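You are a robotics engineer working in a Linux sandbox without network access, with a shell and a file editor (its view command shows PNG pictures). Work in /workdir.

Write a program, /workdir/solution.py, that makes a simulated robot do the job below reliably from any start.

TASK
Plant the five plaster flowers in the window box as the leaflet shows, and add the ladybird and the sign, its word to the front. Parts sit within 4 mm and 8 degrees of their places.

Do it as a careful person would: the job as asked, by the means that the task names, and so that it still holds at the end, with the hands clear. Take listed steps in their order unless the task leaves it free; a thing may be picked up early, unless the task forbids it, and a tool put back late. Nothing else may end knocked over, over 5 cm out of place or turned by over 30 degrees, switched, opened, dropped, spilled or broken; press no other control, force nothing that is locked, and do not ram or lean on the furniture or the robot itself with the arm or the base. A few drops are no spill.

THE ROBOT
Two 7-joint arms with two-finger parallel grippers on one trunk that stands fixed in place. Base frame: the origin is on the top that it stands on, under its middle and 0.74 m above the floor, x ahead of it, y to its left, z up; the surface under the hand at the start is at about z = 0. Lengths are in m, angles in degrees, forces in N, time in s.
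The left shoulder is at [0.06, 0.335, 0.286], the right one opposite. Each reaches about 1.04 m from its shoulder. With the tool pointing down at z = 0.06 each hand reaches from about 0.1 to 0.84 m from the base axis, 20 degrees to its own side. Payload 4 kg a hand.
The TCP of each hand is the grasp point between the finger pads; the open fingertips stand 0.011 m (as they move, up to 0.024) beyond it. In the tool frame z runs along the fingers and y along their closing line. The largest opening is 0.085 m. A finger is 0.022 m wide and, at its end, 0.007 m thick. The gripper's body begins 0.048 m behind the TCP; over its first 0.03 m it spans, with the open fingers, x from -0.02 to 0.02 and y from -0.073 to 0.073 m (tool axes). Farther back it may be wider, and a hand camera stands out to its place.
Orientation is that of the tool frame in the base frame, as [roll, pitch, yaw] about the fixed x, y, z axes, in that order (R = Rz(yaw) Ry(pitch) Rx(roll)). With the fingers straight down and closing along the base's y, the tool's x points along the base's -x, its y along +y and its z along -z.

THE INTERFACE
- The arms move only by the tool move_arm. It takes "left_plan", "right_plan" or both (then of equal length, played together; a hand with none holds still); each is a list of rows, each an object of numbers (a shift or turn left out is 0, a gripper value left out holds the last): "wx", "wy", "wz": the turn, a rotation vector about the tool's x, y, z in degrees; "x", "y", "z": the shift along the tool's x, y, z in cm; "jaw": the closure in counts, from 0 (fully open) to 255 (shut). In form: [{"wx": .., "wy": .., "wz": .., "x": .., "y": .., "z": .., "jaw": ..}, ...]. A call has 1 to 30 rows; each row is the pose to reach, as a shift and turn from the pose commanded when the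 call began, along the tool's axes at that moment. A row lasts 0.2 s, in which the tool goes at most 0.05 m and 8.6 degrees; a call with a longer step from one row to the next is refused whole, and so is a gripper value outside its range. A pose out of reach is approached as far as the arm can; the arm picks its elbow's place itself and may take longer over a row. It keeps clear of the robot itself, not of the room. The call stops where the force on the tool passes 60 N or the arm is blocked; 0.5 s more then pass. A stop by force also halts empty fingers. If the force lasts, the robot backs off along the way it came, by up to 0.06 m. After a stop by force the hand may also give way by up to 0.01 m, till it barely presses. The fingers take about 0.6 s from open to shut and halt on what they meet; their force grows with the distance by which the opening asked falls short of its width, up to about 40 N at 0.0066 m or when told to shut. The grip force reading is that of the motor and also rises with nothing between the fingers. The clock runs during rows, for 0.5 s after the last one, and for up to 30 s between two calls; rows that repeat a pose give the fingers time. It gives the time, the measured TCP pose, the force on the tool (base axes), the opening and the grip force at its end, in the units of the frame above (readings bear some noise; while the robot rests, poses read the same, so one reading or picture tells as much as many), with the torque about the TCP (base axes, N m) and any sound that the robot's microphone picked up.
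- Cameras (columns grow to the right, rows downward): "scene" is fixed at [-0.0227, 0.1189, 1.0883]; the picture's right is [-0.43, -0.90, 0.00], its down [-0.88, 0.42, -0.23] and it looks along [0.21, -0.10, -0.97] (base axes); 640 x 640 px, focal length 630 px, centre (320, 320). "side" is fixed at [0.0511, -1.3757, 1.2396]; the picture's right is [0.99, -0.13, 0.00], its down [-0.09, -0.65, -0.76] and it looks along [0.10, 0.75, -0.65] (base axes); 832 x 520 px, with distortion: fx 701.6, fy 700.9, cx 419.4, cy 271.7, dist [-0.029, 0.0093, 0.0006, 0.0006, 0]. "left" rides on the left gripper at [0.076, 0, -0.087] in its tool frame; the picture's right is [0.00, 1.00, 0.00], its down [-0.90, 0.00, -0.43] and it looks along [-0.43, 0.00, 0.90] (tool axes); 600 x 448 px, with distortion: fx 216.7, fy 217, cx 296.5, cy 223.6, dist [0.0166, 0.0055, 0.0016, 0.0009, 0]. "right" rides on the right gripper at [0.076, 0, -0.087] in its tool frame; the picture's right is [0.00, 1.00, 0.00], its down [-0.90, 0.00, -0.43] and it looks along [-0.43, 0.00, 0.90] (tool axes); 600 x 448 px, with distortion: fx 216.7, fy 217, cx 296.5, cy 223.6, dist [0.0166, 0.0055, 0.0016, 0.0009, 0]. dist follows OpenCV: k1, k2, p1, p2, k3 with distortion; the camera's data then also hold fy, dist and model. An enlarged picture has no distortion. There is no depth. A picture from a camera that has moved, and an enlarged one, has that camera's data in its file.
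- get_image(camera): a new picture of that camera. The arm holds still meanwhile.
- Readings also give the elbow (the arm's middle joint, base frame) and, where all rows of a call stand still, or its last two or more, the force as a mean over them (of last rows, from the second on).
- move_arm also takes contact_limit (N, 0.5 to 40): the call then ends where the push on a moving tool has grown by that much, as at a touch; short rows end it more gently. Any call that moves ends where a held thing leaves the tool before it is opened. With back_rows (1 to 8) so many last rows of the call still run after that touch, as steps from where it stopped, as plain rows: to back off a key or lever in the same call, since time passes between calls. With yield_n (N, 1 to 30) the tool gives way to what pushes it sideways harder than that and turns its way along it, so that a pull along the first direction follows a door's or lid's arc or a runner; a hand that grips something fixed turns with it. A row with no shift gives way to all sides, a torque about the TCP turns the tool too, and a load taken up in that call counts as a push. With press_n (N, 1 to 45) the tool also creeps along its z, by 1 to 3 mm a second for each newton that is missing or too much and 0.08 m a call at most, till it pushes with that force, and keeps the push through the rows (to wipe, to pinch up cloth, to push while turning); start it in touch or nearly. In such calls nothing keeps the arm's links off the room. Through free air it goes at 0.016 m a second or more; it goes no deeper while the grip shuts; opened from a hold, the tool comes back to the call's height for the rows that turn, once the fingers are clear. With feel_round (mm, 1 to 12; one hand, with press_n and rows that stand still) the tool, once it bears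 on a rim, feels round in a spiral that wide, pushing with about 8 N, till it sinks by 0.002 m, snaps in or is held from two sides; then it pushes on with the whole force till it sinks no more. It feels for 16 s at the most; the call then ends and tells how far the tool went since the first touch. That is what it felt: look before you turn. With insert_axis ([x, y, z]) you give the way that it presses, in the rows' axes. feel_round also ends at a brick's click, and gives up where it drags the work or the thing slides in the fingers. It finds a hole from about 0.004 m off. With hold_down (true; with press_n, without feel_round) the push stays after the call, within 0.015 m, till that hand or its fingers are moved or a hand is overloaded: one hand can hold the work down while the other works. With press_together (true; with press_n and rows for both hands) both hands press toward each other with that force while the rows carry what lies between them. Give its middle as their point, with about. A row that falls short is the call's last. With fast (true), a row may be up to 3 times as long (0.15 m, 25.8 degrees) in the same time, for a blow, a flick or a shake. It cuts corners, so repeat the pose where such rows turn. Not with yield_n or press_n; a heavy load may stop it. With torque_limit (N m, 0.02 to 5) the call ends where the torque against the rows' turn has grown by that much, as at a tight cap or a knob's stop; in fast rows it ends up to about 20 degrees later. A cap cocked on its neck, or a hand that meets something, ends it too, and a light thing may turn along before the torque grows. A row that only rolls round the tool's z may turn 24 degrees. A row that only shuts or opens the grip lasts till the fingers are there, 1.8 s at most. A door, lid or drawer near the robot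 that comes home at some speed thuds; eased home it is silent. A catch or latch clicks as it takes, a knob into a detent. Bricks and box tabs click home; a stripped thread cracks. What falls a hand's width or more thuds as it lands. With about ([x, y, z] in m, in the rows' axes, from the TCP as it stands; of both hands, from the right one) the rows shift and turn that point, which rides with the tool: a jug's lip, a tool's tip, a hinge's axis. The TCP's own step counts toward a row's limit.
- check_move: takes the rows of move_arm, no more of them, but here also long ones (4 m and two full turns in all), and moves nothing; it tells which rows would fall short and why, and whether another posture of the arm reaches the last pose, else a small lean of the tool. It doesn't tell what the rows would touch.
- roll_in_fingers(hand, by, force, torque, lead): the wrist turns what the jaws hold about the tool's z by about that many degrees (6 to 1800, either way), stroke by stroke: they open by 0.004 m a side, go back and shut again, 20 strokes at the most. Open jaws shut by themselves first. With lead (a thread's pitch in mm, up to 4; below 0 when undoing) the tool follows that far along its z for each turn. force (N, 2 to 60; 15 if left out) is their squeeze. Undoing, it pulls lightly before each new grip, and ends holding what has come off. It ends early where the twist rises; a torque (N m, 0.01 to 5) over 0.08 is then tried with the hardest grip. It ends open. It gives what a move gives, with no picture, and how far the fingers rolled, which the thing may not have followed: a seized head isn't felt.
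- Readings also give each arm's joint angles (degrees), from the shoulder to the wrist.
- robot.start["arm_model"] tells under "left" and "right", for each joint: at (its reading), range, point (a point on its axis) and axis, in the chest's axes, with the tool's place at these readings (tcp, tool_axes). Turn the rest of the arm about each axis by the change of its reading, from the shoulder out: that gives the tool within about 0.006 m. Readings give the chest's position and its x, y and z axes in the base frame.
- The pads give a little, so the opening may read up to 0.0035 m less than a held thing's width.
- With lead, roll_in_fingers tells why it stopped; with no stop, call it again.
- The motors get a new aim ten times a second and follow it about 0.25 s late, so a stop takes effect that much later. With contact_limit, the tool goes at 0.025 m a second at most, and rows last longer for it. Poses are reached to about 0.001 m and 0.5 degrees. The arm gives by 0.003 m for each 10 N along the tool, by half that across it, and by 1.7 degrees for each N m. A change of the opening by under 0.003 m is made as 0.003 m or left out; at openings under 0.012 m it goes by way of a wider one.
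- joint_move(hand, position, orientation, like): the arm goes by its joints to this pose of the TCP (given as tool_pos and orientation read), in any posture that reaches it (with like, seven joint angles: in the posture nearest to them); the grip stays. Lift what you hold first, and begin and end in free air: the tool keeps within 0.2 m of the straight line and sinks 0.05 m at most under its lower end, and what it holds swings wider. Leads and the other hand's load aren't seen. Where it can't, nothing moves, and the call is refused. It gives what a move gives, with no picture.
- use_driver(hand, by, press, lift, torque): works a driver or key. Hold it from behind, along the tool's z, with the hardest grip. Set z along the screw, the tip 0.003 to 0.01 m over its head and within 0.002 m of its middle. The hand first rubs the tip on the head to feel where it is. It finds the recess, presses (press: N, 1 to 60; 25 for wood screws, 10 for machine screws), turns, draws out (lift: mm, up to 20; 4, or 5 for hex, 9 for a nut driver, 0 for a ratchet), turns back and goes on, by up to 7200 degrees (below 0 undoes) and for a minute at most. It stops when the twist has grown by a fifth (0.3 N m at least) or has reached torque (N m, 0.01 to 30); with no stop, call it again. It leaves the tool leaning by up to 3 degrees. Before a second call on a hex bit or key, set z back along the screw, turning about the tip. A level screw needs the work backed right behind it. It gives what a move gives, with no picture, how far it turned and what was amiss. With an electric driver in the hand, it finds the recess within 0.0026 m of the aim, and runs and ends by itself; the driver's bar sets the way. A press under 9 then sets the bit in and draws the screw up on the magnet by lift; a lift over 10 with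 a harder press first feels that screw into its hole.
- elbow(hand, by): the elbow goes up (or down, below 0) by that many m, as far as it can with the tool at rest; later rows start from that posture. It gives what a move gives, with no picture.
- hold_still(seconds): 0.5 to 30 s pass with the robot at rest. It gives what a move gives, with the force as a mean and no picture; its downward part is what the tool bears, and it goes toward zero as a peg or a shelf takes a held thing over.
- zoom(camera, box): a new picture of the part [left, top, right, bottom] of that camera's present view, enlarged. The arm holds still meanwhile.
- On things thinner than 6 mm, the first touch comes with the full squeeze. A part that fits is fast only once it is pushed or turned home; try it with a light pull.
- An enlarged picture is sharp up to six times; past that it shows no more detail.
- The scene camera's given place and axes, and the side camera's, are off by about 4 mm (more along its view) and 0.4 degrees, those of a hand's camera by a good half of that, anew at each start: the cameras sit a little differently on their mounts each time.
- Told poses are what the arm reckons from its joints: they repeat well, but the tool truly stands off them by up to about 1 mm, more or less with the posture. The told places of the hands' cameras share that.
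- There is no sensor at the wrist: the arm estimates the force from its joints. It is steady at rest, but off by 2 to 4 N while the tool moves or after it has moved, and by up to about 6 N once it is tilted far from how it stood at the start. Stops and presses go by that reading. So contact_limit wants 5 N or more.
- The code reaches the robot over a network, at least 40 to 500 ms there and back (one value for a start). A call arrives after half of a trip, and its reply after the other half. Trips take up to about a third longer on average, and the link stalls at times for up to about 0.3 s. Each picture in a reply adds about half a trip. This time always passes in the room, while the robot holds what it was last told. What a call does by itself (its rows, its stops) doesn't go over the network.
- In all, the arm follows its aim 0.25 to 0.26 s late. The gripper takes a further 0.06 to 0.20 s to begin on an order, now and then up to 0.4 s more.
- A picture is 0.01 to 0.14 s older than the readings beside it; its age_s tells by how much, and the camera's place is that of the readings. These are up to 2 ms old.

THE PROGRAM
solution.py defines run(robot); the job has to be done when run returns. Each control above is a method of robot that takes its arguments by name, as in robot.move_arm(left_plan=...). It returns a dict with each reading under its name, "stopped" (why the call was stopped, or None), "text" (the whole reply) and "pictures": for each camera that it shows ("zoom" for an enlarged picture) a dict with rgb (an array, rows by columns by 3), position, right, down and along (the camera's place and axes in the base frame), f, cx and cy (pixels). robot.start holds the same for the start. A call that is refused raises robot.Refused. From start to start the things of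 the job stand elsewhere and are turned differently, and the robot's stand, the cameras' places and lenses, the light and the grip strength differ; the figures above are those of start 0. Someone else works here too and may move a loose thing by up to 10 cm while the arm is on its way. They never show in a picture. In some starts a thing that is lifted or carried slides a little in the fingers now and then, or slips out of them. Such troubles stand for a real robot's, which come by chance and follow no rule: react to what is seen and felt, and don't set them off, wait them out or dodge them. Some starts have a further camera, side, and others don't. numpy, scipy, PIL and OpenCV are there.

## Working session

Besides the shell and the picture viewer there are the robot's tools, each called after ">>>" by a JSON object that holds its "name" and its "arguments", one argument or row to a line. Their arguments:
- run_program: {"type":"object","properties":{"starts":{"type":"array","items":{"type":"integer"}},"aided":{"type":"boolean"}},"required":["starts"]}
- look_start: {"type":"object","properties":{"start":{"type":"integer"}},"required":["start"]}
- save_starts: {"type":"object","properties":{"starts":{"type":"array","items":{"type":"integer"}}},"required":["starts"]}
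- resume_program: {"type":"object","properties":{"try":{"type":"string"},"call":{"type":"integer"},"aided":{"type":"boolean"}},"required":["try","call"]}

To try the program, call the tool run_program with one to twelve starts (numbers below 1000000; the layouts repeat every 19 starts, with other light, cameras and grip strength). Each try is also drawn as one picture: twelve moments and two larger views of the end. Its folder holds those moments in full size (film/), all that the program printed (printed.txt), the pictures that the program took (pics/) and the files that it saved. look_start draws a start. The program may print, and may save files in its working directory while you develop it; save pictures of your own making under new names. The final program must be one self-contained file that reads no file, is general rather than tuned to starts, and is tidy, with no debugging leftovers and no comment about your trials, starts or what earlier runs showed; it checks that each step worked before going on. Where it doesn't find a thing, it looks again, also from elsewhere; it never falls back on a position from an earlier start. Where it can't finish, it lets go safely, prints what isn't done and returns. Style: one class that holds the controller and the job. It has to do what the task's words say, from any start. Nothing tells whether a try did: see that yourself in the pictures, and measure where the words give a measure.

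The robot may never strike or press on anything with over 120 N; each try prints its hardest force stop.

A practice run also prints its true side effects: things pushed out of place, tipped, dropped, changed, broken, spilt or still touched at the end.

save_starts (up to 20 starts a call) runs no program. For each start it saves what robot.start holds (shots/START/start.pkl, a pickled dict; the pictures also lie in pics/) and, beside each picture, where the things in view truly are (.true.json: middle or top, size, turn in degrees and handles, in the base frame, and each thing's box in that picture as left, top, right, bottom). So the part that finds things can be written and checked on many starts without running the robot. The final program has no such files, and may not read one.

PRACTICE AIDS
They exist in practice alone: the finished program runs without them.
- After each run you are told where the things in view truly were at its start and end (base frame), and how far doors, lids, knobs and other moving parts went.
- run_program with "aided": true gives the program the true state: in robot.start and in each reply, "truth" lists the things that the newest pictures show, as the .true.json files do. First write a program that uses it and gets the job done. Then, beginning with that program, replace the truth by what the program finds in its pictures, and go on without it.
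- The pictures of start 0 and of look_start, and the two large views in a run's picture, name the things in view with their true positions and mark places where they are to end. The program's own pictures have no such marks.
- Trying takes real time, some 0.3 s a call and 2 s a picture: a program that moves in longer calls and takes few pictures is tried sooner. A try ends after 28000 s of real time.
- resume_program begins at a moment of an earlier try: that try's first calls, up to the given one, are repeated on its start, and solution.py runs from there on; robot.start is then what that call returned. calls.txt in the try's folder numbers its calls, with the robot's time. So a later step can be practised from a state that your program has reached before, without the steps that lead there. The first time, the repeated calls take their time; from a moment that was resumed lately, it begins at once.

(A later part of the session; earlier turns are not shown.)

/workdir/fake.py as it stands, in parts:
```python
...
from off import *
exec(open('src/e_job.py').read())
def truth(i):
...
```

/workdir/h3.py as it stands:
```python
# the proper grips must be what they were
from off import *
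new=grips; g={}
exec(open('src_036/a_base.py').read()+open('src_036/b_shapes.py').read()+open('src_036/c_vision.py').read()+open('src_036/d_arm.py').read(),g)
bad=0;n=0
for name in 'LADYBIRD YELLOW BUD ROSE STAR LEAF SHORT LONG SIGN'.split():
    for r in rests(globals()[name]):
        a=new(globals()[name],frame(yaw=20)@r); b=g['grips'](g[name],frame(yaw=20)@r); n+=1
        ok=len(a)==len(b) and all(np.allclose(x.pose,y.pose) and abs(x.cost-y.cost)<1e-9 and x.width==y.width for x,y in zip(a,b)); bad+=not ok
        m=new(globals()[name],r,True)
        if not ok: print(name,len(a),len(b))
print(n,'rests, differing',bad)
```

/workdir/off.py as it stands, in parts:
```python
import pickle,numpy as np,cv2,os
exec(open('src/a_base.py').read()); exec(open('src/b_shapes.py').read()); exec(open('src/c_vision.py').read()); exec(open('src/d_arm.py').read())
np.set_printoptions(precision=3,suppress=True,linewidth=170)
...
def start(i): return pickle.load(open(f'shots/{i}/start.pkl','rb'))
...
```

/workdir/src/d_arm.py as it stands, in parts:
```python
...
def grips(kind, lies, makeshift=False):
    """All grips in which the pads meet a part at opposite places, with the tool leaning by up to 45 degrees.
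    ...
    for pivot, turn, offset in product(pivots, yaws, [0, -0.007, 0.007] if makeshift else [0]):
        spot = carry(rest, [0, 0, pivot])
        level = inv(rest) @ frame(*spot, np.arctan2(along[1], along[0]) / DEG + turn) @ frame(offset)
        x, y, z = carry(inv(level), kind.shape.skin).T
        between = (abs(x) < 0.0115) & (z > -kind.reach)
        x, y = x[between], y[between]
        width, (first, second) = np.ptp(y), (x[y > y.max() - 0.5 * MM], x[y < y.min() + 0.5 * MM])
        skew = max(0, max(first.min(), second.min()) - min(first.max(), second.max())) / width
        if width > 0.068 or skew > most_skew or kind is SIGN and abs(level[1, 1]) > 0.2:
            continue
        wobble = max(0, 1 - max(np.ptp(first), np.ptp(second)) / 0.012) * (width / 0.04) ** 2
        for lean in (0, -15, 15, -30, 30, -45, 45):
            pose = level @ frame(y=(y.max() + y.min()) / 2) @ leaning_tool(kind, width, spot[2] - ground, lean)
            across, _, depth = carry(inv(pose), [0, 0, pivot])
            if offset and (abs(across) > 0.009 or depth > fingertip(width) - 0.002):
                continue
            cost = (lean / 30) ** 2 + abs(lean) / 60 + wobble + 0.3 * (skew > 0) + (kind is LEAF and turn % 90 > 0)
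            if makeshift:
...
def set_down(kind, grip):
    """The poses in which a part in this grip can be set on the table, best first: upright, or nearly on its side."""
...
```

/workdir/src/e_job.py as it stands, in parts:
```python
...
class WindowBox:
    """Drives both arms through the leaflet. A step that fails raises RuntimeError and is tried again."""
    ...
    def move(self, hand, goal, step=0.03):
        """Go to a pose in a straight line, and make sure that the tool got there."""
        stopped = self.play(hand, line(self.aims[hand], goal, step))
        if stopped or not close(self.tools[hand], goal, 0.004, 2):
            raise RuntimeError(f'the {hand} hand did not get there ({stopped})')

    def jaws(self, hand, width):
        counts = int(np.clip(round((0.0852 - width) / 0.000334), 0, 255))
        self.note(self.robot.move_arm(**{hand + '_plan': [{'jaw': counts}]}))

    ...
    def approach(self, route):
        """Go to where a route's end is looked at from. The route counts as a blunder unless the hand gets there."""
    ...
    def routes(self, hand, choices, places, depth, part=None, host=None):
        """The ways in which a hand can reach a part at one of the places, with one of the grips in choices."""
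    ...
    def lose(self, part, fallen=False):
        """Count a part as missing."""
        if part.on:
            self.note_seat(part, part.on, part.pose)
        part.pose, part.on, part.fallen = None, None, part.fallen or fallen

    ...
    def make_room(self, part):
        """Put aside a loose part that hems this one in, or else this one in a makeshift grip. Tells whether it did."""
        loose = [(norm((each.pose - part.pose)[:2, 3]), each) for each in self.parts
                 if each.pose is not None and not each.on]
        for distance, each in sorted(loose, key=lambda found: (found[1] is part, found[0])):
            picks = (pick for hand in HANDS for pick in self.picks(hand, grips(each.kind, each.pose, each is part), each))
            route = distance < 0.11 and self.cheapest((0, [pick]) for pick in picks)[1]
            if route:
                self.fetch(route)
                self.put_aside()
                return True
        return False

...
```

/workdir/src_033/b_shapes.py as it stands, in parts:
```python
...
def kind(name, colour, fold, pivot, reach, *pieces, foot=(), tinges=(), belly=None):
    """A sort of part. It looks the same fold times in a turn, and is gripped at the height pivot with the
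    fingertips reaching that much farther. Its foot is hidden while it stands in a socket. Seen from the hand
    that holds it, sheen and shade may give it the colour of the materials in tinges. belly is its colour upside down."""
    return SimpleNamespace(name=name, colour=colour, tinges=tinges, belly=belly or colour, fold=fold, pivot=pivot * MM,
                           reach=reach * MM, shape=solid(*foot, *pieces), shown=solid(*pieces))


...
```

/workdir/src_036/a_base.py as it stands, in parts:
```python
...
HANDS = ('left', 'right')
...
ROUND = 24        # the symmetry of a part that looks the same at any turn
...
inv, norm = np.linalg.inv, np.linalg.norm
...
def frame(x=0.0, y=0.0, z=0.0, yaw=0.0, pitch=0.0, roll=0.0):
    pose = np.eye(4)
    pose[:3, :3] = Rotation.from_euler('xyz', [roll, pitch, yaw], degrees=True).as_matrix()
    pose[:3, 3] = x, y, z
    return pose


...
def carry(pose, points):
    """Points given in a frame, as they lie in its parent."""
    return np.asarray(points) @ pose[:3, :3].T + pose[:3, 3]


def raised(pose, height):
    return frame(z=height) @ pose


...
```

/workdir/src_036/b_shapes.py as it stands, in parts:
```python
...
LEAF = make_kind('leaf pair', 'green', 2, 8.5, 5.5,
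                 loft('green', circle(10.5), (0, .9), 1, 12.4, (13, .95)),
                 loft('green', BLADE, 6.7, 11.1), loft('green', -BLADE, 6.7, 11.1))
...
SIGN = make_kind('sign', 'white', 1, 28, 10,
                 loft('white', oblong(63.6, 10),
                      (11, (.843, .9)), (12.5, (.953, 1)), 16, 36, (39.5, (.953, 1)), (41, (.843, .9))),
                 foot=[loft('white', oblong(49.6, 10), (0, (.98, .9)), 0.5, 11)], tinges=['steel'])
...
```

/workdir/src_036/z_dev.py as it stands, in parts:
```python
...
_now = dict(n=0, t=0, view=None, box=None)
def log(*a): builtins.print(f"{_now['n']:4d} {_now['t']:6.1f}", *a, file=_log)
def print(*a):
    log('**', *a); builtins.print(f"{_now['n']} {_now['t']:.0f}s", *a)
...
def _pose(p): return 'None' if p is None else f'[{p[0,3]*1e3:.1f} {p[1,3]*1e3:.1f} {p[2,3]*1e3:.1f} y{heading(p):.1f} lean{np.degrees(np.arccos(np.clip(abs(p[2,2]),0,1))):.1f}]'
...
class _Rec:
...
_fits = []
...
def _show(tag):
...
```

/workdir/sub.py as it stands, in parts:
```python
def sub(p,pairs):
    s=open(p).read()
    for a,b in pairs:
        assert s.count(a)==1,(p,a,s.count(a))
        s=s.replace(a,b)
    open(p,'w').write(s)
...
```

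```bash
cd /workdir && python - <<'EOF'
from sub import sub
sub('src/d_arm.py',[("""        if width > 0.068 or skew > most_skew or kind is SIGN and abs(level[1, 1]) > 0.2:
""","""        lengthwise = abs(level[1, 1]) > 0.2 if kind is SIGN else kind.fold == ROUND and abs(level[2, 1]) > 0.2
        if width > 0.068 or skew > most_skew or lengthwise:
""")])
sub('src/e_job.py',[("""            picks = (pick for hand in HANDS for pick in self.picks(hand, grips(each.kind, each.pose, each is part), each))
""","""            choices = grips(each.kind, each.pose, makeshift=each is part)
            picks = (pick for hand in HANDS for pick in self.picks(hand, choices, each))
""")])
EOF
python h3.py
cat > x4.py <<'EOF'

# practice harness: let some parts go beside the planter's wall or over its soil, and leave the rest to the program
_h = dict(rng=None, todo={}, n=0)
_pl = WindowBox.plant
def _plant(self, step):
    part, hand, rng = self.held, self.hand, _h['rng']
    cat = _h['todo'].pop(id(part), None)
    if cat:
        poses = set_down(part.kind, self.grip); pose = poses[0] if rng.random() < (.7 if part.kind is LEAF else .3) else poses[1]
        for trial in range(6):
            x, sg, route = rng.uniform(-.13, .13), rng.choice([-1, 1]), None
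            y = rng.uniform(-.04, 0)
            for h in np.arange(0, .13, .015):
                places = []
                for yaw in range(0, 360, 15):
                    r = frame(yaw=yaw) @ pose; S = carry(r, part.kind.shape.skin)
                    if cat == 'wall' and part.kind is LEAF and np.ptp(S[:, 1]) > .035: continue
                    places.append(self.planter.pose @ (frame(x, sg * (.0573 + (-sg * S[:, 1]).max()), h) if cat == 'wall' else frame(x, y, .045 + h)) @ r)
                route = _ch(self, ((rng.random(), [e]) for e in self.routes(hand, [self.grip], places, 0.005)))[1]
                if route: break
            if route: break
        if route:
            self.approach(route); self.move(hand, route.entry); self.move(hand, route.low, 0.005)
            w = self.state[hand + '_width']
            log('DROP', cat, part.kind.name, _pose(self.tools[hand] @ inv(self.grip.pose)), 'h', h)
            self.jaws(hand, w + .012); self.held = None; self.lose(part, fallen=True)
            self.move(hand, raised(route.low, .02), .005); self.move(hand, route.near); self.move(hand, route.high)
            raise RuntimeError('it has left the fingers (harness)')
    return _pl(self, step)
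_ch = WindowBox.cheapest
WindowBox.plant = _plant
_fe = WindowBox.fetch
def _fetch(self, route):
    if route.grip.makeshift: log('MAKESHIFT', route.part.kind.name, _pose(route.part.pose), f'cost {route.grip.cost:.1f} w {route.grip.width*1e3:.0f}')
    return _fe(self, route)
WindowBox.fetch = _fetch
_rl = recognise_fallen
def recognise_fallen(view, kind, point, floors, before=None):
    t0 = time.process_time(); o = _rl(view, kind, point, floors, before)
    if _now['n'] > 750: raise KeyboardInterrupt
    if o[1] + o[2] < .9: log('  loose-', kind.name)
    else:
        log('  loose?', kind.name, _pose(o[0]), f'tilt {np.degrees(np.arccos(np.clip(o[0][2,2],-1,1))):.0f} cover {o[1]:.2f} share {o[2]:.2f} cpu {time.process_time()-t0:.1f}')
        _h['n'] += 1
        pickle.dump(dict(view={k: v for k, v in vars(view).items() if k not in ('sure',)}, kind=kind.name, point=point, before=before, floors=floors, out=o), open(f"loose{_now['n']:04d}_{_h['n']}.pkl", 'wb'))
        _fits[:] = [(view, kind.shape, [kind.colour], o[0], o[2])]; _show(f"loose{_h['n']}"); _fits.clear()
    return o
def run(robot):
    box = _now['box'] = WindowBox(_Rec(robot))
    rng = _h['rng'] = np.random.default_rng(int(abs(robot.start['left_tool_pos'][0]) * 1e5))
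    P = box.parts
    if abs(robot.start['pictures']['scene']['rgb'].mean() - _SKIP) > 1e-3:
        _h['todo'] = {id(P[6]): 'wall', id(P[rng.integers(12, 17)]): 'wall', id(P[rng.integers(7, 12)]): 'wall' if rng.random() < .6 else 'soil'}
    try: box.run()
    except BaseException:
        log(traceback.format_exc()); print('harness: call cap')
    log(f'cpu {time.process_time():.0f}')
EOF
python - <<'EOF'
from PIL import Image; import numpy as np,glob
f=sorted(glob.glob('/workdir/runs/036_start1001/pics/*scene.png'))[0]; m=np.array(Image.open(f).convert('RGB')).mean(); print(f,m)
open('/workdir/x4.py','a').write(f'_SKIP = {m}\n')
EOF
python build.py dev x4.py
```

```text
69 rests, differing 0
/workdir/runs/036_start1001/pics/000_scene.png 118.17496744791667
1848 lines
```

>>> {"name": "run_program", "arguments": {
  "starts": [1001,19,21,43,47,31]
}}

```text
start 1001: the program ran to its end; ended at 790 s after 372 calls; force stops 0; side effects: none; picture: runs/037_start1001/film.png
truly, at the start (base frame, m): plaster planter middle [0.343, 0.041, 0.023], turned -88.0 degrees; short stem middle [0.278, 0.325, 0.052], turned -89.0 degrees; leaf pair middle [0.459, 0.12, 0.007], turned -133.0 degrees; yellow daisy head middle [0.079, -0.233, 0.011], turned 129.0 degrees; medium stem middle [0.374, 0.292, 0.065], turned -89.0 degrees; leaf pair middle [0.228, 0.198, 0.007], turned 132.0 degrees; purple bud head middle [0.406, -0.273, 0.012], turned -14.0 degrees; long stem middle [0.372, 0.362, 0.078], turned -89.0 degrees; leaf pair middle [0.487, 0.024, 0.007], turned 57.0 degrees; red rose head middle [0.129, -0.029, 0.012], turned 9.0 degrees; medium stem middle [0.322, 0.361, 0.065], turned -89.0 degrees; leaf pair middle [0.148, 0.083, 0.007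], turned -173.0 degrees; blue star flower head middle [0.479, -0.069, 0.011], turned -137.0 degrees; short stem middle [0.324, 0.291, 0.052], turned -89.0 degrees; leaf pair middle [0.234, -0.204, 0.007], turned 100.0 degrees; pink daisy head middle [0.397, -0.338, 0.011], turned 94.0 degrees
truly, at the end (base frame, m): plaster planter middle [0.343, 0.041, 0.023], turned -88.0 degrees; short stem middle [0.369, -0.078, 0.06], turned 146.0 degrees; leaf pair middle [0.363, 0.102, 0.075], turned -54.0 degrees; yellow daisy head middle [0.362, 0.161, 0.104], turned 151.0 degrees; medium stem middle [0.363, 0.102, 0.073], turned -164.0 degrees; leaf pair middle [0.362, 0.161, 0.075], turned 127.0 degrees; purple bud head middle [0.362, 0.104, 0.131], turned -89.0 degrees; long stem middle [0.365, 0.042, 0.086], turned -103.0 degrees; leaf pair middle [0.369, -0.079, 0.075], turned -54.0 degrees; red rose head middle [0.367, 0.043, 0.157], turned -88.0 degrees; medium stem middle [0.367, -0.018, 0.073], turned 165.0 degrees; leaf pair middle [0.366, -0.018, 0.075], turned 126.0 degrees; blue star flower head middle [0.368, -0.02, 0.13], turned -161.0 degrees; short stem middle [0.362, 0.161, 0.06], turned -134.0 degrees; leaf pair middle [0.365, 0.042, 0.075], turned 126.0 degrees; pink daisy head middle [0.369, -0.078, 0.104], turned 91.0 degrees
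372 790s The window box is planted.

start 19: the program ran to its end; ended at 1913 s after 767 calls; force stops 0; side effects: none; picture: runs/037_start19/film.png
truly, at the start (base frame, m): plaster planter middle [0.319, -0.056, 0.023], turned -85.0 degrees; short stem middle [0.373, 0.19, 0.052], turned -87.0 degrees; leaf pair middle [0.351, 0.306, 0.007], turned -163.0 degrees; yellow daisy head middle [0.477, -0.196, 0.011], turned -93.0 degrees; medium stem middle [0.469, 0.16, 0.065], turned -87.0 degrees; leaf pair middle [0.204, 0.143, 0.007], turned 6.0 degrees; purple bud head middle [0.543, -0.322, 0.012], turned 13.0 degrees; long stem middle [0.466, 0.229, 0.078], turned -87.0 degrees; leaf pair middle [0.088, 0.124, 0.007], turned -165.0 degrees; red rose head middle [0.143, -0.409, 0.012], turned -28.0 degrees; medium stem middle [0.416, 0.227, 0.065], turned -87.0 degrees; leaf pair middle [0.433, -0.261, 0.007], turned 177.0 degrees; blue star flower head middle [0.137, -0.161, 0.011], turned 169.0 degrees; short stem middle [0.419, 0.157, 0.052], turned -87.0 degrees; leaf pair middle [0.263, -0.3, 0.007], turned -90.0 degrees; pink daisy head middle [0.442, -0.317, 0.011], turned 15.0 degrees
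truly, at the end (base frame, m): plaster planter middle [0.319, -0.056, 0.023], turned -85.0 degrees; short stem middle [0.353, -0.174, 0.06], turned -174.0 degrees; leaf pair middle [0.353, -0.174, 0.075], turned 131.0 degrees; yellow daisy head middle [0.33, 0.065, 0.104], turned -25.0 degrees; leaf pair middle [0.335, 0.006, 0.075], turned -50.0 degrees; purple bud head middle [0.334, 0.008, 0.131], turned -85.0 degrees; long stem middle [0.341, -0.054, 0.086], turned -159.0 degrees; leaf pair middle [0.347, -0.113, 0.075], turned 131.0 degrees; red rose head middle [0.343, -0.053, 0.157], turned -85.0 degrees; medium stem middle [0.347, -0.114, 0.073], turned -159.0 degrees; leaf pair middle [0.33, 0.065, 0.075], turned 130.0 degrees; blue star flower head middle [0.346, -0.115, 0.13], turned 132.0 degrees; leaf pair middle [0.341, -0.053, 0.075], turned -49.0 degrees; pink daisy head middle [0.353, -0.173, 0.104], turned 36.0 degrees; little sign middle [0.277, 0.0, 0.051], turned -85.0 degrees; painted ladybird middle [0.297, -0.147, 0.05], turned -84.0 degrees
51 122s ladybird: it has left the fingers (harness)
60 153s ladybird: it lies otherwise than was thought
83 223s ladybird: it lies otherwise than was thought
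126 331s ladybird: it is not where it was
180 491s ladybird: it lies otherwise than was thought
377 858s leaf pair: it has left the fingers (harness)
410 924s leaf pair: the fingers did not get hold of it
412 926s leaf pair: it lies otherwise than was thought
574 1264s red rose: it has left the fingers (harness)
589 1316s red rose: it lies otherwise than was thought
591 1328s red rose: it lies otherwise than was thought
593 1340s red rose: it lies otherwise than was thought
595 1352s red rose: it lies otherwise than was thought
597 1363s red rose: it lies otherwise than was thought
599 1375s red rose: it lies otherwise than was thought
601 1387s red rose: it is not where it was
616 1433s red rose: it lies otherwise than was thought
618 1444s red rose: it is not where it was
622 1464s ladybird: it lies otherwise than was thought
767 1912s The window box is planted.

start 21: the program ran to its end; ended at 1102 s after 526 calls; force stops 0; side effects: none; picture: runs/037_start21/film.png
truly, at the start (base frame, m): plaster planter middle [0.345, 0.093, 0.023], turned -89.0 degrees; short stem middle [0.321, 0.364, 0.052], turned -91.0 degrees; leaf pair middle [0.458, 0.187, 0.007], turned -132.0 degrees; yellow daisy head middle [0.366, -0.14, 0.011], turned -135.0 degrees; medium stem middle [0.416, 0.327, 0.065], turned -91.0 degrees; leaf pair middle [0.199, 0.172, 0.007], turned -88.0 degrees; purple bud head middle [0.574, -0.25, 0.012], turned -142.0 degrees; long stem middle [0.417, 0.397, 0.078], turned -91.0 degrees; leaf pair middle [0.075, 0.208, 0.007], turned -60.0 degrees; red rose head middle [0.094, -0.036, 0.012], turned 79.0 degrees; medium stem middle [0.367, 0.398, 0.065], turned -91.0 degrees; leaf pair middle [0.463, -0.087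, 0.007], turned -99.0 degrees; blue star flower head middle [0.459, -0.193, 0.011], turned -142.0 degrees; short stem middle [0.366, 0.328, 0.052], turned -91.0 degrees; leaf pair middle [0.217, -0.036, 0.007], turned -63.0 degrees; pink daisy head middle [0.248, 0.157, 0.011], turned -81.0 degrees
truly, at the end (base frame, m): plaster planter middle [0.345, 0.093, 0.023], turned -89.0 degrees; short stem middle [0.368, -0.027, 0.06], turned -179.0 degrees; leaf pair middle [0.366, 0.153, 0.075], turned -55.0 degrees; yellow daisy head middle [0.366, 0.213, 0.104], turned 150.0 degrees; medium stem middle [0.366, 0.153, 0.073], turned -104.0 degrees; leaf pair middle [0.366, 0.213, 0.075], turned -55.0 degrees; purple bud head middle [0.366, 0.155, 0.131], turned -90.0 degrees; long stem middle [0.367, 0.093, 0.086], turned 179.0 degrees; leaf pair middle [0.368, 0.033, 0.075], turned -55.0 degrees; red rose head middle [0.368, 0.094, 0.157], turned -90.0 degrees; medium stem middle [0.368, 0.033, 0.073], turned -105.0 degrees; leaf pair middle [0.369, -0.028, 0.075], turned -37.0 degrees; blue star flower head middle [0.369, 0.031, 0.13], turned -162.0 degrees; short stem middle [0.366, 0.213, 0.06], turned -105.0 degrees; leaf pair middle [0.367, 0.092, 0.075], turned -54.0 degrees; pink daisy head middle [0.369, -0.027, 0.104], turned 31.0 degrees
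49 120s ladybird: the fingers did not get hold of it
53 129s ladybird: it is not where it was
73 165s ladybird: it has left the fingers (harness)
279 590s leaf pair: it has left the fingers (harness)
416 870s pink daisy: it has left the fingers (harness)
526 1102s The window box is planted.

start 43: the program ran to its end; ended at 1266 s after 601 calls; force stops 0; side effects: none; picture: runs/037_start43/film.png
truly, at the start (base frame, m): plaster planter middle [0.242, 0.005, 0.023], turned -88.0 degrees; short stem middle [0.234, 0.281, 0.052], turned -79.0 degrees; leaf pair middle [-0.026, 0.167, 0.007], turned -93.0 degrees; yellow daisy head middle [0.141, -0.204, 0.011], turned 104.0 degrees; medium stem middle [0.334, 0.265, 0.065], turned -79.0 degrees; leaf pair middle [0.383, 0.121, 0.007], turned 8.0 degrees; purple bud head middle [0.371, -0.007, 0.012], turned -142.0 degrees; long stem middle [0.32, 0.334, 0.078], turned -79.0 degrees; leaf pair middle [0.044, -0.219, 0.007], turned -172.0 degrees; red rose head middle [0.32, -0.413, 0.012], turned 133.0 degrees; medium stem middle [0.271, 0.324, 0.065], turned -79.0 degrees; leaf pair middle [0.376, -0.287, 0.007], turned -42.0 degrees; blue star flower head middle [0.04, -0.126, 0.011], turned -133.0 degrees; short stem middle [0.285, 0.256, 0.052], turned -79.0 degrees; leaf pair middle [0.383, -0.133, 0.007], turned 139.0 degrees; pink daisy head middle [0.256, -0.331, 0.011], turned -168.0 degrees
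truly, at the end (base frame, m): plaster planter middle [0.242, 0.005, 0.023], turned -88.0 degrees; short stem middle [0.269, -0.114, 0.06], turned 171.0 degrees; leaf pair middle [0.266, -0.054, 0.075], turned -53.0 degrees; yellow daisy head middle [0.259, 0.126, 0.104], turned 152.0 degrees; medium stem middle [0.261, 0.066, 0.073], turned -162.0 degrees; leaf pair middle [0.262, 0.066, 0.075], turned -53.0 degrees; purple bud head middle [0.261, 0.068, 0.131], turned -88.0 degrees; long stem middle [0.264, 0.006, 0.086], turned -86.0 degrees; leaf pair middle [0.268, -0.114, 0.075], turned 128.0 degrees; red rose head middle [0.266, 0.007, 0.157], turned -87.0 degrees; medium stem middle [0.266, -0.054, 0.073], turned -147.0 degrees; leaf pair middle [0.264, 0.006, 0.075], turned -53.0 degrees; blue star flower head middle [0.269, -0.054, 0.13], turned -88.0 degrees; short stem middle [0.259, 0.126, 0.06], turned 33.0 degrees; leaf pair middle [0.258, 0.126, 0.075], turned -53.0 degrees; pink daisy head middle [0.269, -0.114, 0.104], turned 32.0 degrees
45 103s ladybird: the fingers did not get hold of it
47 108s ladybird: it is not where it was
67 153s ladybird: it has left the fingers (harness)
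310 677s leaf pair: it has left the fingers (harness)
518 1060s red rose: it has left the fingers (harness)
601 1266s The window box is planted.

start 47: the program ran to its end; ended at 1132 s after 483 calls; force stops 0; side effects: none; picture: runs/037_start47/film.png
truly, at the start (base frame, m): plaster planter middle [0.299, 0.092, 0.023], turned -88.0 degrees; short stem middle [0.306, 0.352, 0.052], turned -77.0 degrees; leaf pair middle [0.168, 0.298, 0.007], turned -103.0 degrees; yellow daisy head middle [0.256, -0.107, 0.011], turned -67.0 degrees; medium stem middle [0.407, 0.339, 0.065], turned -77.0 degrees; leaf pair middle [0.421, 0.144, 0.007], turned -172.0 degrees; purple bud head middle [0.392, -0.275, 0.012], turned -126.0 degrees; long stem middle [0.391, 0.407, 0.078], turned -77.0 degrees; leaf pair middle [0.302, -0.178, 0.007], turned 39.0 degrees; red rose head middle [0.133, 0.007, 0.012], turned -65.0 degrees; medium stem middle [0.342, 0.396, 0.065], turned -77.0 degrees; leaf pair middle [0.147, 0.126, 0.007], turned -121.0 degrees; blue star flower head middle [0.375, -0.192, 0.011], turned 172.0 degrees; short stem middle [0.358, 0.328, 0.052], turned -77.0 degrees; leaf pair middle [0.112, -0.131, 0.007], turned 104.0 degrees; pink daisy head middle [0.417, -0.019, 0.011], turned 118.0 degrees
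truly, at the end (base frame, m): plaster planter middle [0.298, 0.092, 0.023], turned -88.0 degrees; short stem middle [0.324, -0.028, 0.06], turned -104.0 degrees; leaf pair middle [0.318, 0.213, 0.075], turned -53.0 degrees; yellow daisy head middle [0.317, 0.212, 0.104], turned -28.0 degrees; medium stem middle [0.319, 0.152, 0.073], turned -120.0 degrees; leaf pair middle [0.325, -0.028, 0.075], turned 126.0 degrees; purple bud head middle [0.318, 0.154, 0.131], turned -89.0 degrees; long stem middle [0.321, 0.092, 0.086], turned -179.0 degrees; leaf pair middle [0.319, 0.152, 0.075], turned 127.0 degrees; red rose head middle [0.323, 0.093, 0.157], turned -88.0 degrees; medium stem middle [0.322, 0.032, 0.073], turned -105.0 degrees; leaf pair middle [0.322, 0.032, 0.075], turned 126.0 degrees; blue star flower head middle [0.323, 0.031, 0.13], turned -158.0 degrees; short stem middle [0.317, 0.213, 0.06], turned -120.0 degrees; leaf pair middle [0.321, 0.092, 0.075], turned 127.0 degrees; pink daisy head middle [0.324, -0.028, 0.104], turned 151.0 degrees
56 149s ladybird: it has left the fingers (harness)
276 645s leaf pair: it has left the fingers (harness)
311 730s leaf pair: the right hand did not get there (None)
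315 736s leaf pair: it has left the fingers
330 774s leaf pair: it has to come in otherwise than was thought
421 980s blue star: it has left the fingers (harness)
483 1131s The window box is planted.

start 31: the program ran to its end; ended at 944 s after 458 calls; force stops 0; side effects: none; picture: runs/037_start31/film.png
truly, at the start (base frame, m): plaster planter middle [0.331, 0.018, 0.023], turned -90.0 degrees; short stem middle [0.313, 0.296, 0.052], turned -87.0 degrees; leaf pair middle [0.098, -0.049, 0.007], turned 64.0 degrees; yellow daisy head middle [0.137, -0.237, 0.011], turned -179.0 degrees; medium stem middle [0.41, 0.266, 0.065], turned -87.0 degrees; leaf pair middle [0.209, -0.162, 0.007], turned -155.0 degrees; purple bud head middle [0.353, -0.212, 0.012], turned 171.0 degrees; long stem middle [0.405, 0.336, 0.078], turned -87.0 degrees; leaf pair middle [0.146, 0.024, 0.007], turned -90.0 degrees; red rose head middle [0.606, -0.192, 0.012], turned 70.0 degrees; medium stem middle [0.355, 0.333, 0.065], turned -87.0 degrees; leaf pair middle [0.164, 0.157, 0.007], turned 11.0 degrees; blue star flower head middle [0.219, -0.321, 0.011], turned 24.0 degrees; short stem middle [0.36, 0.263, 0.052], turned -87.0 degrees; leaf pair middle [0.478, -0.317, 0.007], turned 115.0 degrees; pink daisy head middle [0.556, -0.324, 0.011], turned 172.0 degrees
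truly, at the end (base frame, m): plaster planter middle [0.331, 0.018, 0.023], turned -90.0 degrees; short stem middle [0.353, -0.102, 0.06], turned -148.0 degrees; leaf pair middle [0.353, 0.138, 0.075], turned 125.0 degrees; yellow daisy head middle [0.352, 0.137, 0.104], turned -150.0 degrees; medium stem middle [0.352, 0.078, 0.073], turned -105.0 degrees; leaf pair middle [0.354, -0.102, 0.075], turned -55.0 degrees; purple bud head middle [0.352, 0.079, 0.131], turned -90.0 degrees; long stem middle [0.353, 0.018, 0.086], turned -179.0 degrees; leaf pair middle [0.354, -0.042, 0.075], turned -55.0 degrees; red rose head middle [0.355, 0.018, 0.157], turned -89.0 degrees; medium stem middle [0.353, -0.042, 0.073], turned -164.0 degrees; leaf pair middle [0.352, 0.078, 0.075], turned -54.0 degrees; blue star flower head middle [0.354, -0.041, 0.13], turned -18.0 degrees; short stem middle [0.352, 0.138, 0.06], turned -120.0 degrees; leaf pair middle [0.353, 0.018, 0.075], turned 124.0 degrees; pink daisy head middle [0.354, -0.102, 0.104], turned 30.0 degrees
52 127s ladybird: it has left the fingers (harness)
209 416s leaf pair: it has left the fingers (harness)
373 763s pink daisy: it has left the fingers (harness)
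458 944s The window box is planted.
```

```bash
cd /workdir; grep -H -E "MAKESHIFT|DROP" runs/037_*/log.txt | sed 's/runs.037_//; s/.log.txt//; s/  */ /g' | cut -c1-150; n=$(grep -n "DROP.*pink" runs/037_start21/log.txt | head -1 | cut -d: -f1); sed -n "$((n-8)),$((n+100))p" runs/037_start21/log.txt | grep -v " jaw " | sed 's/ q \[[^]]*\]//; s/  */ /g' | cut -c1-170 | head -90
```

```text
start19: 47 115.8 DROP wall ladybird [230.6 55.0 60.6 y-84.8 lean69.8] h 0.045
start19: 373 852.6 DROP wall leaf pair [253.1 -80.8 44.9 y-84.7 lean0.1] h 0.045
start19: 570 1257.7 DROP wall red rose [253.0 -50.0 79.7 y-38.2 lean84.9] h 0.06
start21: 69 159.4 DROP wall ladybird [422.8 44.4 60.4 y-29.2 lean70.1] h 0.045
start21: 275 584.5 DROP wall leaf pair [273.5 213.7 44.4 y-74.8 lean0.1] h 0.045
start21: 338 721.6 MAKESHIFT leaf pair [273.4 215.5 0.0 y99.7 lean0.0] cost 6.3 w 54
start21: 412 864.3 DROP soil pink daisy [348.3 -29.4 85.6 y150.0 lean55.3] h 0.03
start21: 418 869.9 MAKESHIFT pink daisy [350.2 -24.5 49.5 y-62.0 lean49.2] cost 2.8 w 41
start31: 48 121.5 DROP wall ladybird [256.4 21.3 0.3 y-90.3 lean0.0] h 0.0
start31: 205 410.7 DROP wall leaf pair [262.4 132.5 45.2 y-89.8 lean0.2] h 0.045
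start31: 292 593.6 MAKESHIFT leaf pair [260.9 132.7 0.0 y90.6 lean0.0] cost 3.8 w 56
start31: 369 757.8 DROP soil pink daisy [311.0 6.1 59.9 y-14.6 lean0.1] h 0.015
start43: 63 147.5 DROP wall ladybird [170.6 -21.2 -0.1 y2.2 lean0.1] h 0.0
start43: 306 671.1 DROP wall leaf pair [308.5 20.8 45.3 y-87.9 lean0.1] h 0.045
start43: 514 1054.5 DROP wall red rose [164.0 -36.5 0.3 y32.4 lean0.2] h 0.0
start43: 540 1136.2 MAKESHIFT leaf pair [326.7 23.9 0.0 y69.1 lean0.0] cost 3.8 w 56
start47: 52 141.6 DROP wall ladybird [375.2 29.2 0.7 y-88.1 lean0.1] h 0.0
start47: 272 638.3 DROP wall leaf pair [371.0 101.3 74.6 y121.4 lean0.0] h 0.075
start47: 297 695.7 MAKESHIFT leaf pair [369.0 99.7 0.0 y112.6 lean0.0] cost 6.6 w 53
start47: 417 973.0 DROP soil blue star [275.3 114.7 86.0 y114.9 lean54.9] h 0.03
start47: 423 979.8 MAKESHIFT blue star [271.1 99.3 51.0 y-87.5 lean62.6] cost 3.7 w 41
 407 854.4 plan inf None
 407 854.4 plan inf None
 407 854.4 plan 2.90 ('right', '[326.8 -17.7 103.2 y150.5 lean55.0]', 'w 38 tight 1.88')
 408 856.6 mv r [200.1 119.8 215.1] [-179.9, -0.1, 90.0] F [-1.1, -1.0, 0.1] w 38.5 20.4
 409 859.9 jm r [284.1 6.6 219.9] [179.6, 55.1, 150.0] F [-1.3, -1.3, 0.3] w 38.5 20.8
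 410 861.6 mv r [284.3 6.2 147.2] [179.7, 55.1, 150.0] F [-1.9, -0.9, 1.5] w 38.5 20.8
 411 863.0 mv r [326.7 -18.5 113.2] [179.6, 55.1, 150.0] F [-1.7, 0.3, 2.0] w 38.5 21.0
 412 864.3 mv r [326.8 -17.2 102.8] [179.6, 55.1, 150.0] F [-1.3, -1.0, 0.7] w 38.5 21.0
 412 864.3 DROP soil pink daisy [348.3 -29.4 85.6 y150.0 lean55.3] h 0.03
 414 867.2 mv r [326.5 -17.7 122.7] [179.6, 55.0, 150.0] F [0.2, -1.9, -0.1] w 50.4 0.1
 415 868.5 mv r [284.1 6.5 147.6] [-179.8, 55.1, 150.6] F [0.0, -3.1, 0.9] w 50.4 0.1
 416 869.9 mv r [283.6 6. 219.7] [-179.8, 55.0, 150.6] F [-2.1, -0.6, 1.5] w 50.4 0.2
 416 869.9 ** pink daisy: it has left the fingers (harness)
 418 869.9 loose? pink daisy [350.2 -24.5 49.5 y-62.0 lean49.2] tilt 49 cover 0.81 share 0.94 cpu 3.2
 418 869.9 scan right ['pink daisy[350.2 -24.5 49.5 y-62.0 lean49.2]'] missing []
 418 869.9 plan inf None
 418 869.9 plan 6.38 ('left', '[336.8 -46.7 71.7 y-121.1 lean30.0]', 'w 41 tight 3.21')
 418 869.9 MAKESHIFT pink daisy [350.2 -24.5 49.5 y-62.0 lean49.2] cost 2.8 w 41
 419 889.8 jm r [ 255.7 -529.8 360. ] [179.7, -0.1, 0.2] F [-0.7, -1.1, 1.3] w 50.4 0.1
 420 894.8 jm l [321.2 -72.1 223.1] [-179.8, 30.2, -121.1] F [1.4, -0.2, -0.3] w 33.3 0.1
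 421 896.7 mv l [321.1 -73. 133.1] [-179.8, 30.1, -121.0] F [2.0, 1.5, -0.9] w 33.3 0.1
 422 896.7 loose? pink daisy [350.6 -27.3 49.2 y-64.0 lean47.1] tilt 47 cover 0.79 share 1.00 cpu 2.2
 422 896.7 measure pink daisy True [350.6 -27.3 49.2 y-64.0 lean47.1] (2.4 0.0 1.4 | -0.1 -3.1 0.3) []
 424 904.2 feel l [336.4 -48.6 72. ] [-178.1, 27.9, -121.7] F [1.2, 0.2, -0.6] w 55.1 0.0
 426 906.4 mv l [336.1 -48. 81.6] [-178.1, 27.9, -121.7] F [0.3, -0.5, -0.4] w 40.8 20.2
 427 907.7 mv l [320.4 -71.3 134.6] [-178.1, 27.9, -121.7] F [0.8, 0.3, -0.4] w 40.8 20.5
 427 907.7 plan 10.04 ('left', '[160.0 -121.0 34.2 y-90.0 lean19.2]', 'w 41 tight 0.00')
 428 909.4 mv l [319.7 -70.9 223.3] [-178.1, 27.9, -121.7] F [1.3, 0.0, -0.2] w 40.8 20.8
 429 912.7 jm l [ 159.7 -101.6 227.6] [179.9, -19.2, -90.1] F [1.1, -1.6, -0.7] w 40.8 21.0
 430 915.0 mv l [ 159.7 -101.1 100.9] [179.8, -19.2, -90.0] F [1.1, -1.9, -0.3] w 40.8 20.5
 431 918.3 feel l [ 159.4 -121.1 44.1] [179.8, -19.2, -90.0] F [0.0, -0.9, 0.4] w 40.8 20.5
 432 919.3 mv l [ 160.5 -121.3 44.1] [179.8, -19.2, -90.0] F [-0.7, -1.1, 0.4] w 40.8 20.4
 433 922.0 feel l [ 160.3 -121.6 35.8] [179.8, -19.5, -90.1] F [0.5, -1.0, 0.5] w 40.0 18.1 stopped in row 10 (left hand): TOUCH
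 434 923.5 feel l [ 160.3 -121.5 35.8] [179.8, -19.4, -90.2] F [0.8, -0.3, 1.4] w 40.0 18.1 stopped in row 4 (left hand): TOUCH
 435 924.9 feel l [ 160.4 -121.3 35.8] [179.8, -19.3, -90.2] F [1.1, -1.3, 0.4] w 40.0 18.2 stopped in row 4 (left hand): TOUCH
 435 924.9 LOWER True off (0.5 -0.1 1.6 | -0.2 0.1 -0.3) early 0.0
 437 927.0 mv l [ 160.2 -121.5 44.1] [179.9, -19.4, -90.2] F [0.6, -1.1, -1.0] w 54.9 0.1
 438 928.5 mv l [ 160.3 -101. 100.5] [179.9, -19.4, -90.2] F [0.3, -2.6, -1.0] w 54.9 0.1
 440 928.5 loose? pink daisy [160.6 -119.6 -0.0 y20.6 lean0.0] tilt 0 cover 0.90 share 1.00 cpu 2.1
 440 928.5 scan left ['pink daisy[160.6 -119.6 -0.0 y20.6 lean0.0]'] missing []
 440 928.5 plan 0.11 ('left', '[160.6 -119.6 29.8 y-99.4 lean0.0]', 'w 38 tight 0.00')
 441 933.1 mv l [ 159.9 -100.5 208.2] [179.9, -19.4, -90.2] F [-1.0, -0.7, -1.4] w 54.9 0.0
 442 935.5 jm l [ 160.6 -119.7 214.7] [180.0, 0.2, -99.4] F [-0.2, -1.2, 0.2] w 54.9 0.0
 443 937.5 mv l [ 160.7 -119.1 99.4] [180.0, 0.2, -99.4] F [0.7, -1.1, -0.2] w 54.9 0.0
 444 937.5 loose? pink daisy [160.4 -119.2 -0.0 y20.6 lean0.0] tilt 0 cover 0.90 share 1.00 cpu 1.9
 444 937.5 measure pink daisy True [160.4 -119.2 -0.0 y20.6 lean0.0] (-0.0 0.4 0.0 | 0.0 0.0 -0.0) []
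 446 945.0 feel l [ 160.4 -119.4 29.4] [180.0, 0.2, -99.4] F [0.4, -2.2, -0.1] w 52.0 0.0
 448 947.2 mv l [ 160.2 -119.3 39.3] [180.0, 0.2, -99.4] F [1.0, -1.6, -0.3] w 38.5 21.5
 449 948.6 mv l [ 160.3 -119.7 100. ] [180.0, 0.2, -99.4] F [0.8, -1.6, -0.2] w 38.5 21.7
 449 948.6 plan 0.03 ('left', '[368.2 -27.5 122.3 y-89.5 lean0.4]', 'w 38 tight 0.00')
 450 950.4 mv l [ 160.3 -119.2 214.5] [180.0, 0.2, -99.4] F [1.3, -0.7, -0.9] w 38.5 21.1
 451 952.5 jm l [368.3 -27.7 214.2] [-179.7, 0.4, -89.3] F [0.4, -1.0, 0.1] w 38.5 21.2
 452 953.6 mv l [367.7 -27.6 198.1] [-179.6, 0.3, -89.3] F [0.7, -1.6, -0.2] w 38.5 21.5
 453 953.6 loose pink daisy
 453 953.6 load (-0.6 -0.1 0.1 | 0.0 0.0 -0.5) tool axes (0.6 -0.1 0.1 | -0.0 0.0 -0.5) [0.94, 0.95, 0.95, 0.94, 0.94, 0.94, 0.94]
 453 953.6 place None planter [344.9 91.9 0.0 y-89.5 lean0.0] rel None [0.25, 0.31]
 454 953.6 spot planter False [344.9 91.9 0.0 y-89.5 lean0.0]
 455 953.6 spot planter True [345.2 92.8 0.0 y-89.5 lean0.0]
 456 964.3 mv l [367.7 -27.6 197.9] [-179.7, 0.3, -89.3] F [0.7, -1.6, -0.2] w 38.5 21.0
 457 967.5 feel l [368. -28. 138.1] [-179.7, 0.1, -89.0] F [1.3, -0.8, -0.4] w 38.5 21.1
 458 971.1 feel l [368.4 -28.4 122. ] [-179.7, 0.1, -89.0] F [2.3, -0.9, 0.3] w 38.5 21.3 stopped in row 15 (left hand): TOUCH
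 458 971.1 LOWER True off (0.3 0.0 -0.2 | -0.0 0.0 -0.0) early 0.0
 459 971.1 stands True [0.7]
 461 973.9 mv l [368.1 -28.1 138.4] [-179.7, 0.0, -89.0] F [1.1, -1.0, -1.4] w 52.5 0.0
 462 975.3 mv l [367.9 -27.4 198.3] [-179.7, 0.0, -89.0] F [1.1, -0.6, 0.2] w 52.5 0.1
 463 975.3 measure pink daisy True [368.4 -27.8 93.0 y-89.4 lean0.4] (0.5 -0.0 -0.0 | 0.0 0.0 0.1) [1.0, 1.0, 1.0, 1.0]
 463 975.3 done pink daisy (-0.1 0.5 -0.0 | 0.4 -0.1 0.1)
 463 975.3 ===== purple bud x -60 cpu 161
 463 975.3 plan 0.50 ('right', '[572.6 -252.4 29.4 y67.9 lean0.0]', 'w 42 tight 0.00')
 464 977.5 mv l [367.7 -27.8 205.6] [-179.7, 0.1, -89.0] F [0.7, -1.1, -1.3] w 52.5 0.0
 465 981.6 jm l [315.3 443.6 359.8] [179.9, -0.1, 0.1] F [1.0, -0.7, -0.5] w 52.5 0.0
 466 984.7 jm r [ 572.4 -252.3 214. ] [-179.8, 0.3, 68.0] F [-0.6, -1.1, 0.0] w 50.4 0.1
 467 986.8 mv r [ 572.7 -252.5 99.2] [-180.0, 0.1, 67.9] F [-1.3, -1.0, 1.1] w 50.4 0.1
 468 986.8 measure purple bud True [573.1 -251.6 -0.0 y-142.2 lean0.0] (0.4 -2.6 0.0 | 0.0 0.0 -0.1) [1.0, 1.0, 1.0, 0.45]
 470 992.4 feel r [ 570.3 -250.9 28.7] [-179.9, 0.1, 67.9] F [-0.8, -0.4, -0.3] w 55.6 0.1
 472 994.8 mv r [ 570.8 -250.1 39.5] [-180.0, 0.1, 67.9] F [-0.4, -1.5, 0.2] w 41.6 21.1
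 473 996.3 mv r [ 570.6 -250.3 99.6] [-180.0, 0.1, 68.0] F [-1.4, -2.7, 0.5] w 41.6 20.7
 473 996.3 plan 0.05 ('right', '[363.2 150.9 148.6 y120.5 lean0.5]', 'w 42 tight 0.00')
 474 998.5 mv r [ 570.2 -250.8 254.8] [-179.9, 0.1, 67.9] F [-0.4, -1.1, 0.1] w 41.6 20.8
 475 1001.5 jm r [363.2 151.7 264.3] [179.9, 0.5, 120.5] F [0.2, -0.6, 2.0] w 41.6 20.8
 476 1002.8 mv r [362.8 150.9 224.8] [179.9, 0.5, 120.5] F [-2.8, -0.6, -0.5] w 41.6 20.6
 477 1003.8 mv r [362.8 150.9 224.7] [179.9, 0.5, 120.5] F [-2.7, -0.6, -0.5] w 41.6 20.9
 478 1003.8 loose purple bud
 478 1003.8 load (0.6 -0.3 0.0 | -0.0 0.0 0.3) tool axes (0.4 0.5 0.0 | -0.0 -0.0 0.3) [0.96, 0.97, 0.94, 0.95, 0.95, 0.96, 0.96]
 478 1003.8 place [366.0 153.1 118.7 y-89.5 lean0.3] planter [344.9 91.9 0.0 y-89.5 lean0.0] rel (-1.1 -0.4 -0.3 | -0.3 0.1 0.0) [0.98, 0.98]
 479 1007.7 feel r [364.6 151.5 164.5] [180.0, -0.2, 119.9] F [-0.3, -2.7, -0.4] w 41.6 20.9
 480 1011.4 feel r [364.2 152.2 148.8] [179.7, -0.3, 119.9] F [-0.4, -0.9, 1.9] w 41.6 20.4 stopped in row 15 (right hand): TOUCH
 480 1011.4 LOWER True off (-0.4 0.0 0.3 | 0.3 0.4 -0.2) early 0.0
 481 1011.4 stands True [0.76]
 483 1014.1 mv r [364.1 152.1 164.4] [180.0, 0.1, 119.9] F [-1.7, -1.7, 0.1] w 55.6 0.1
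```

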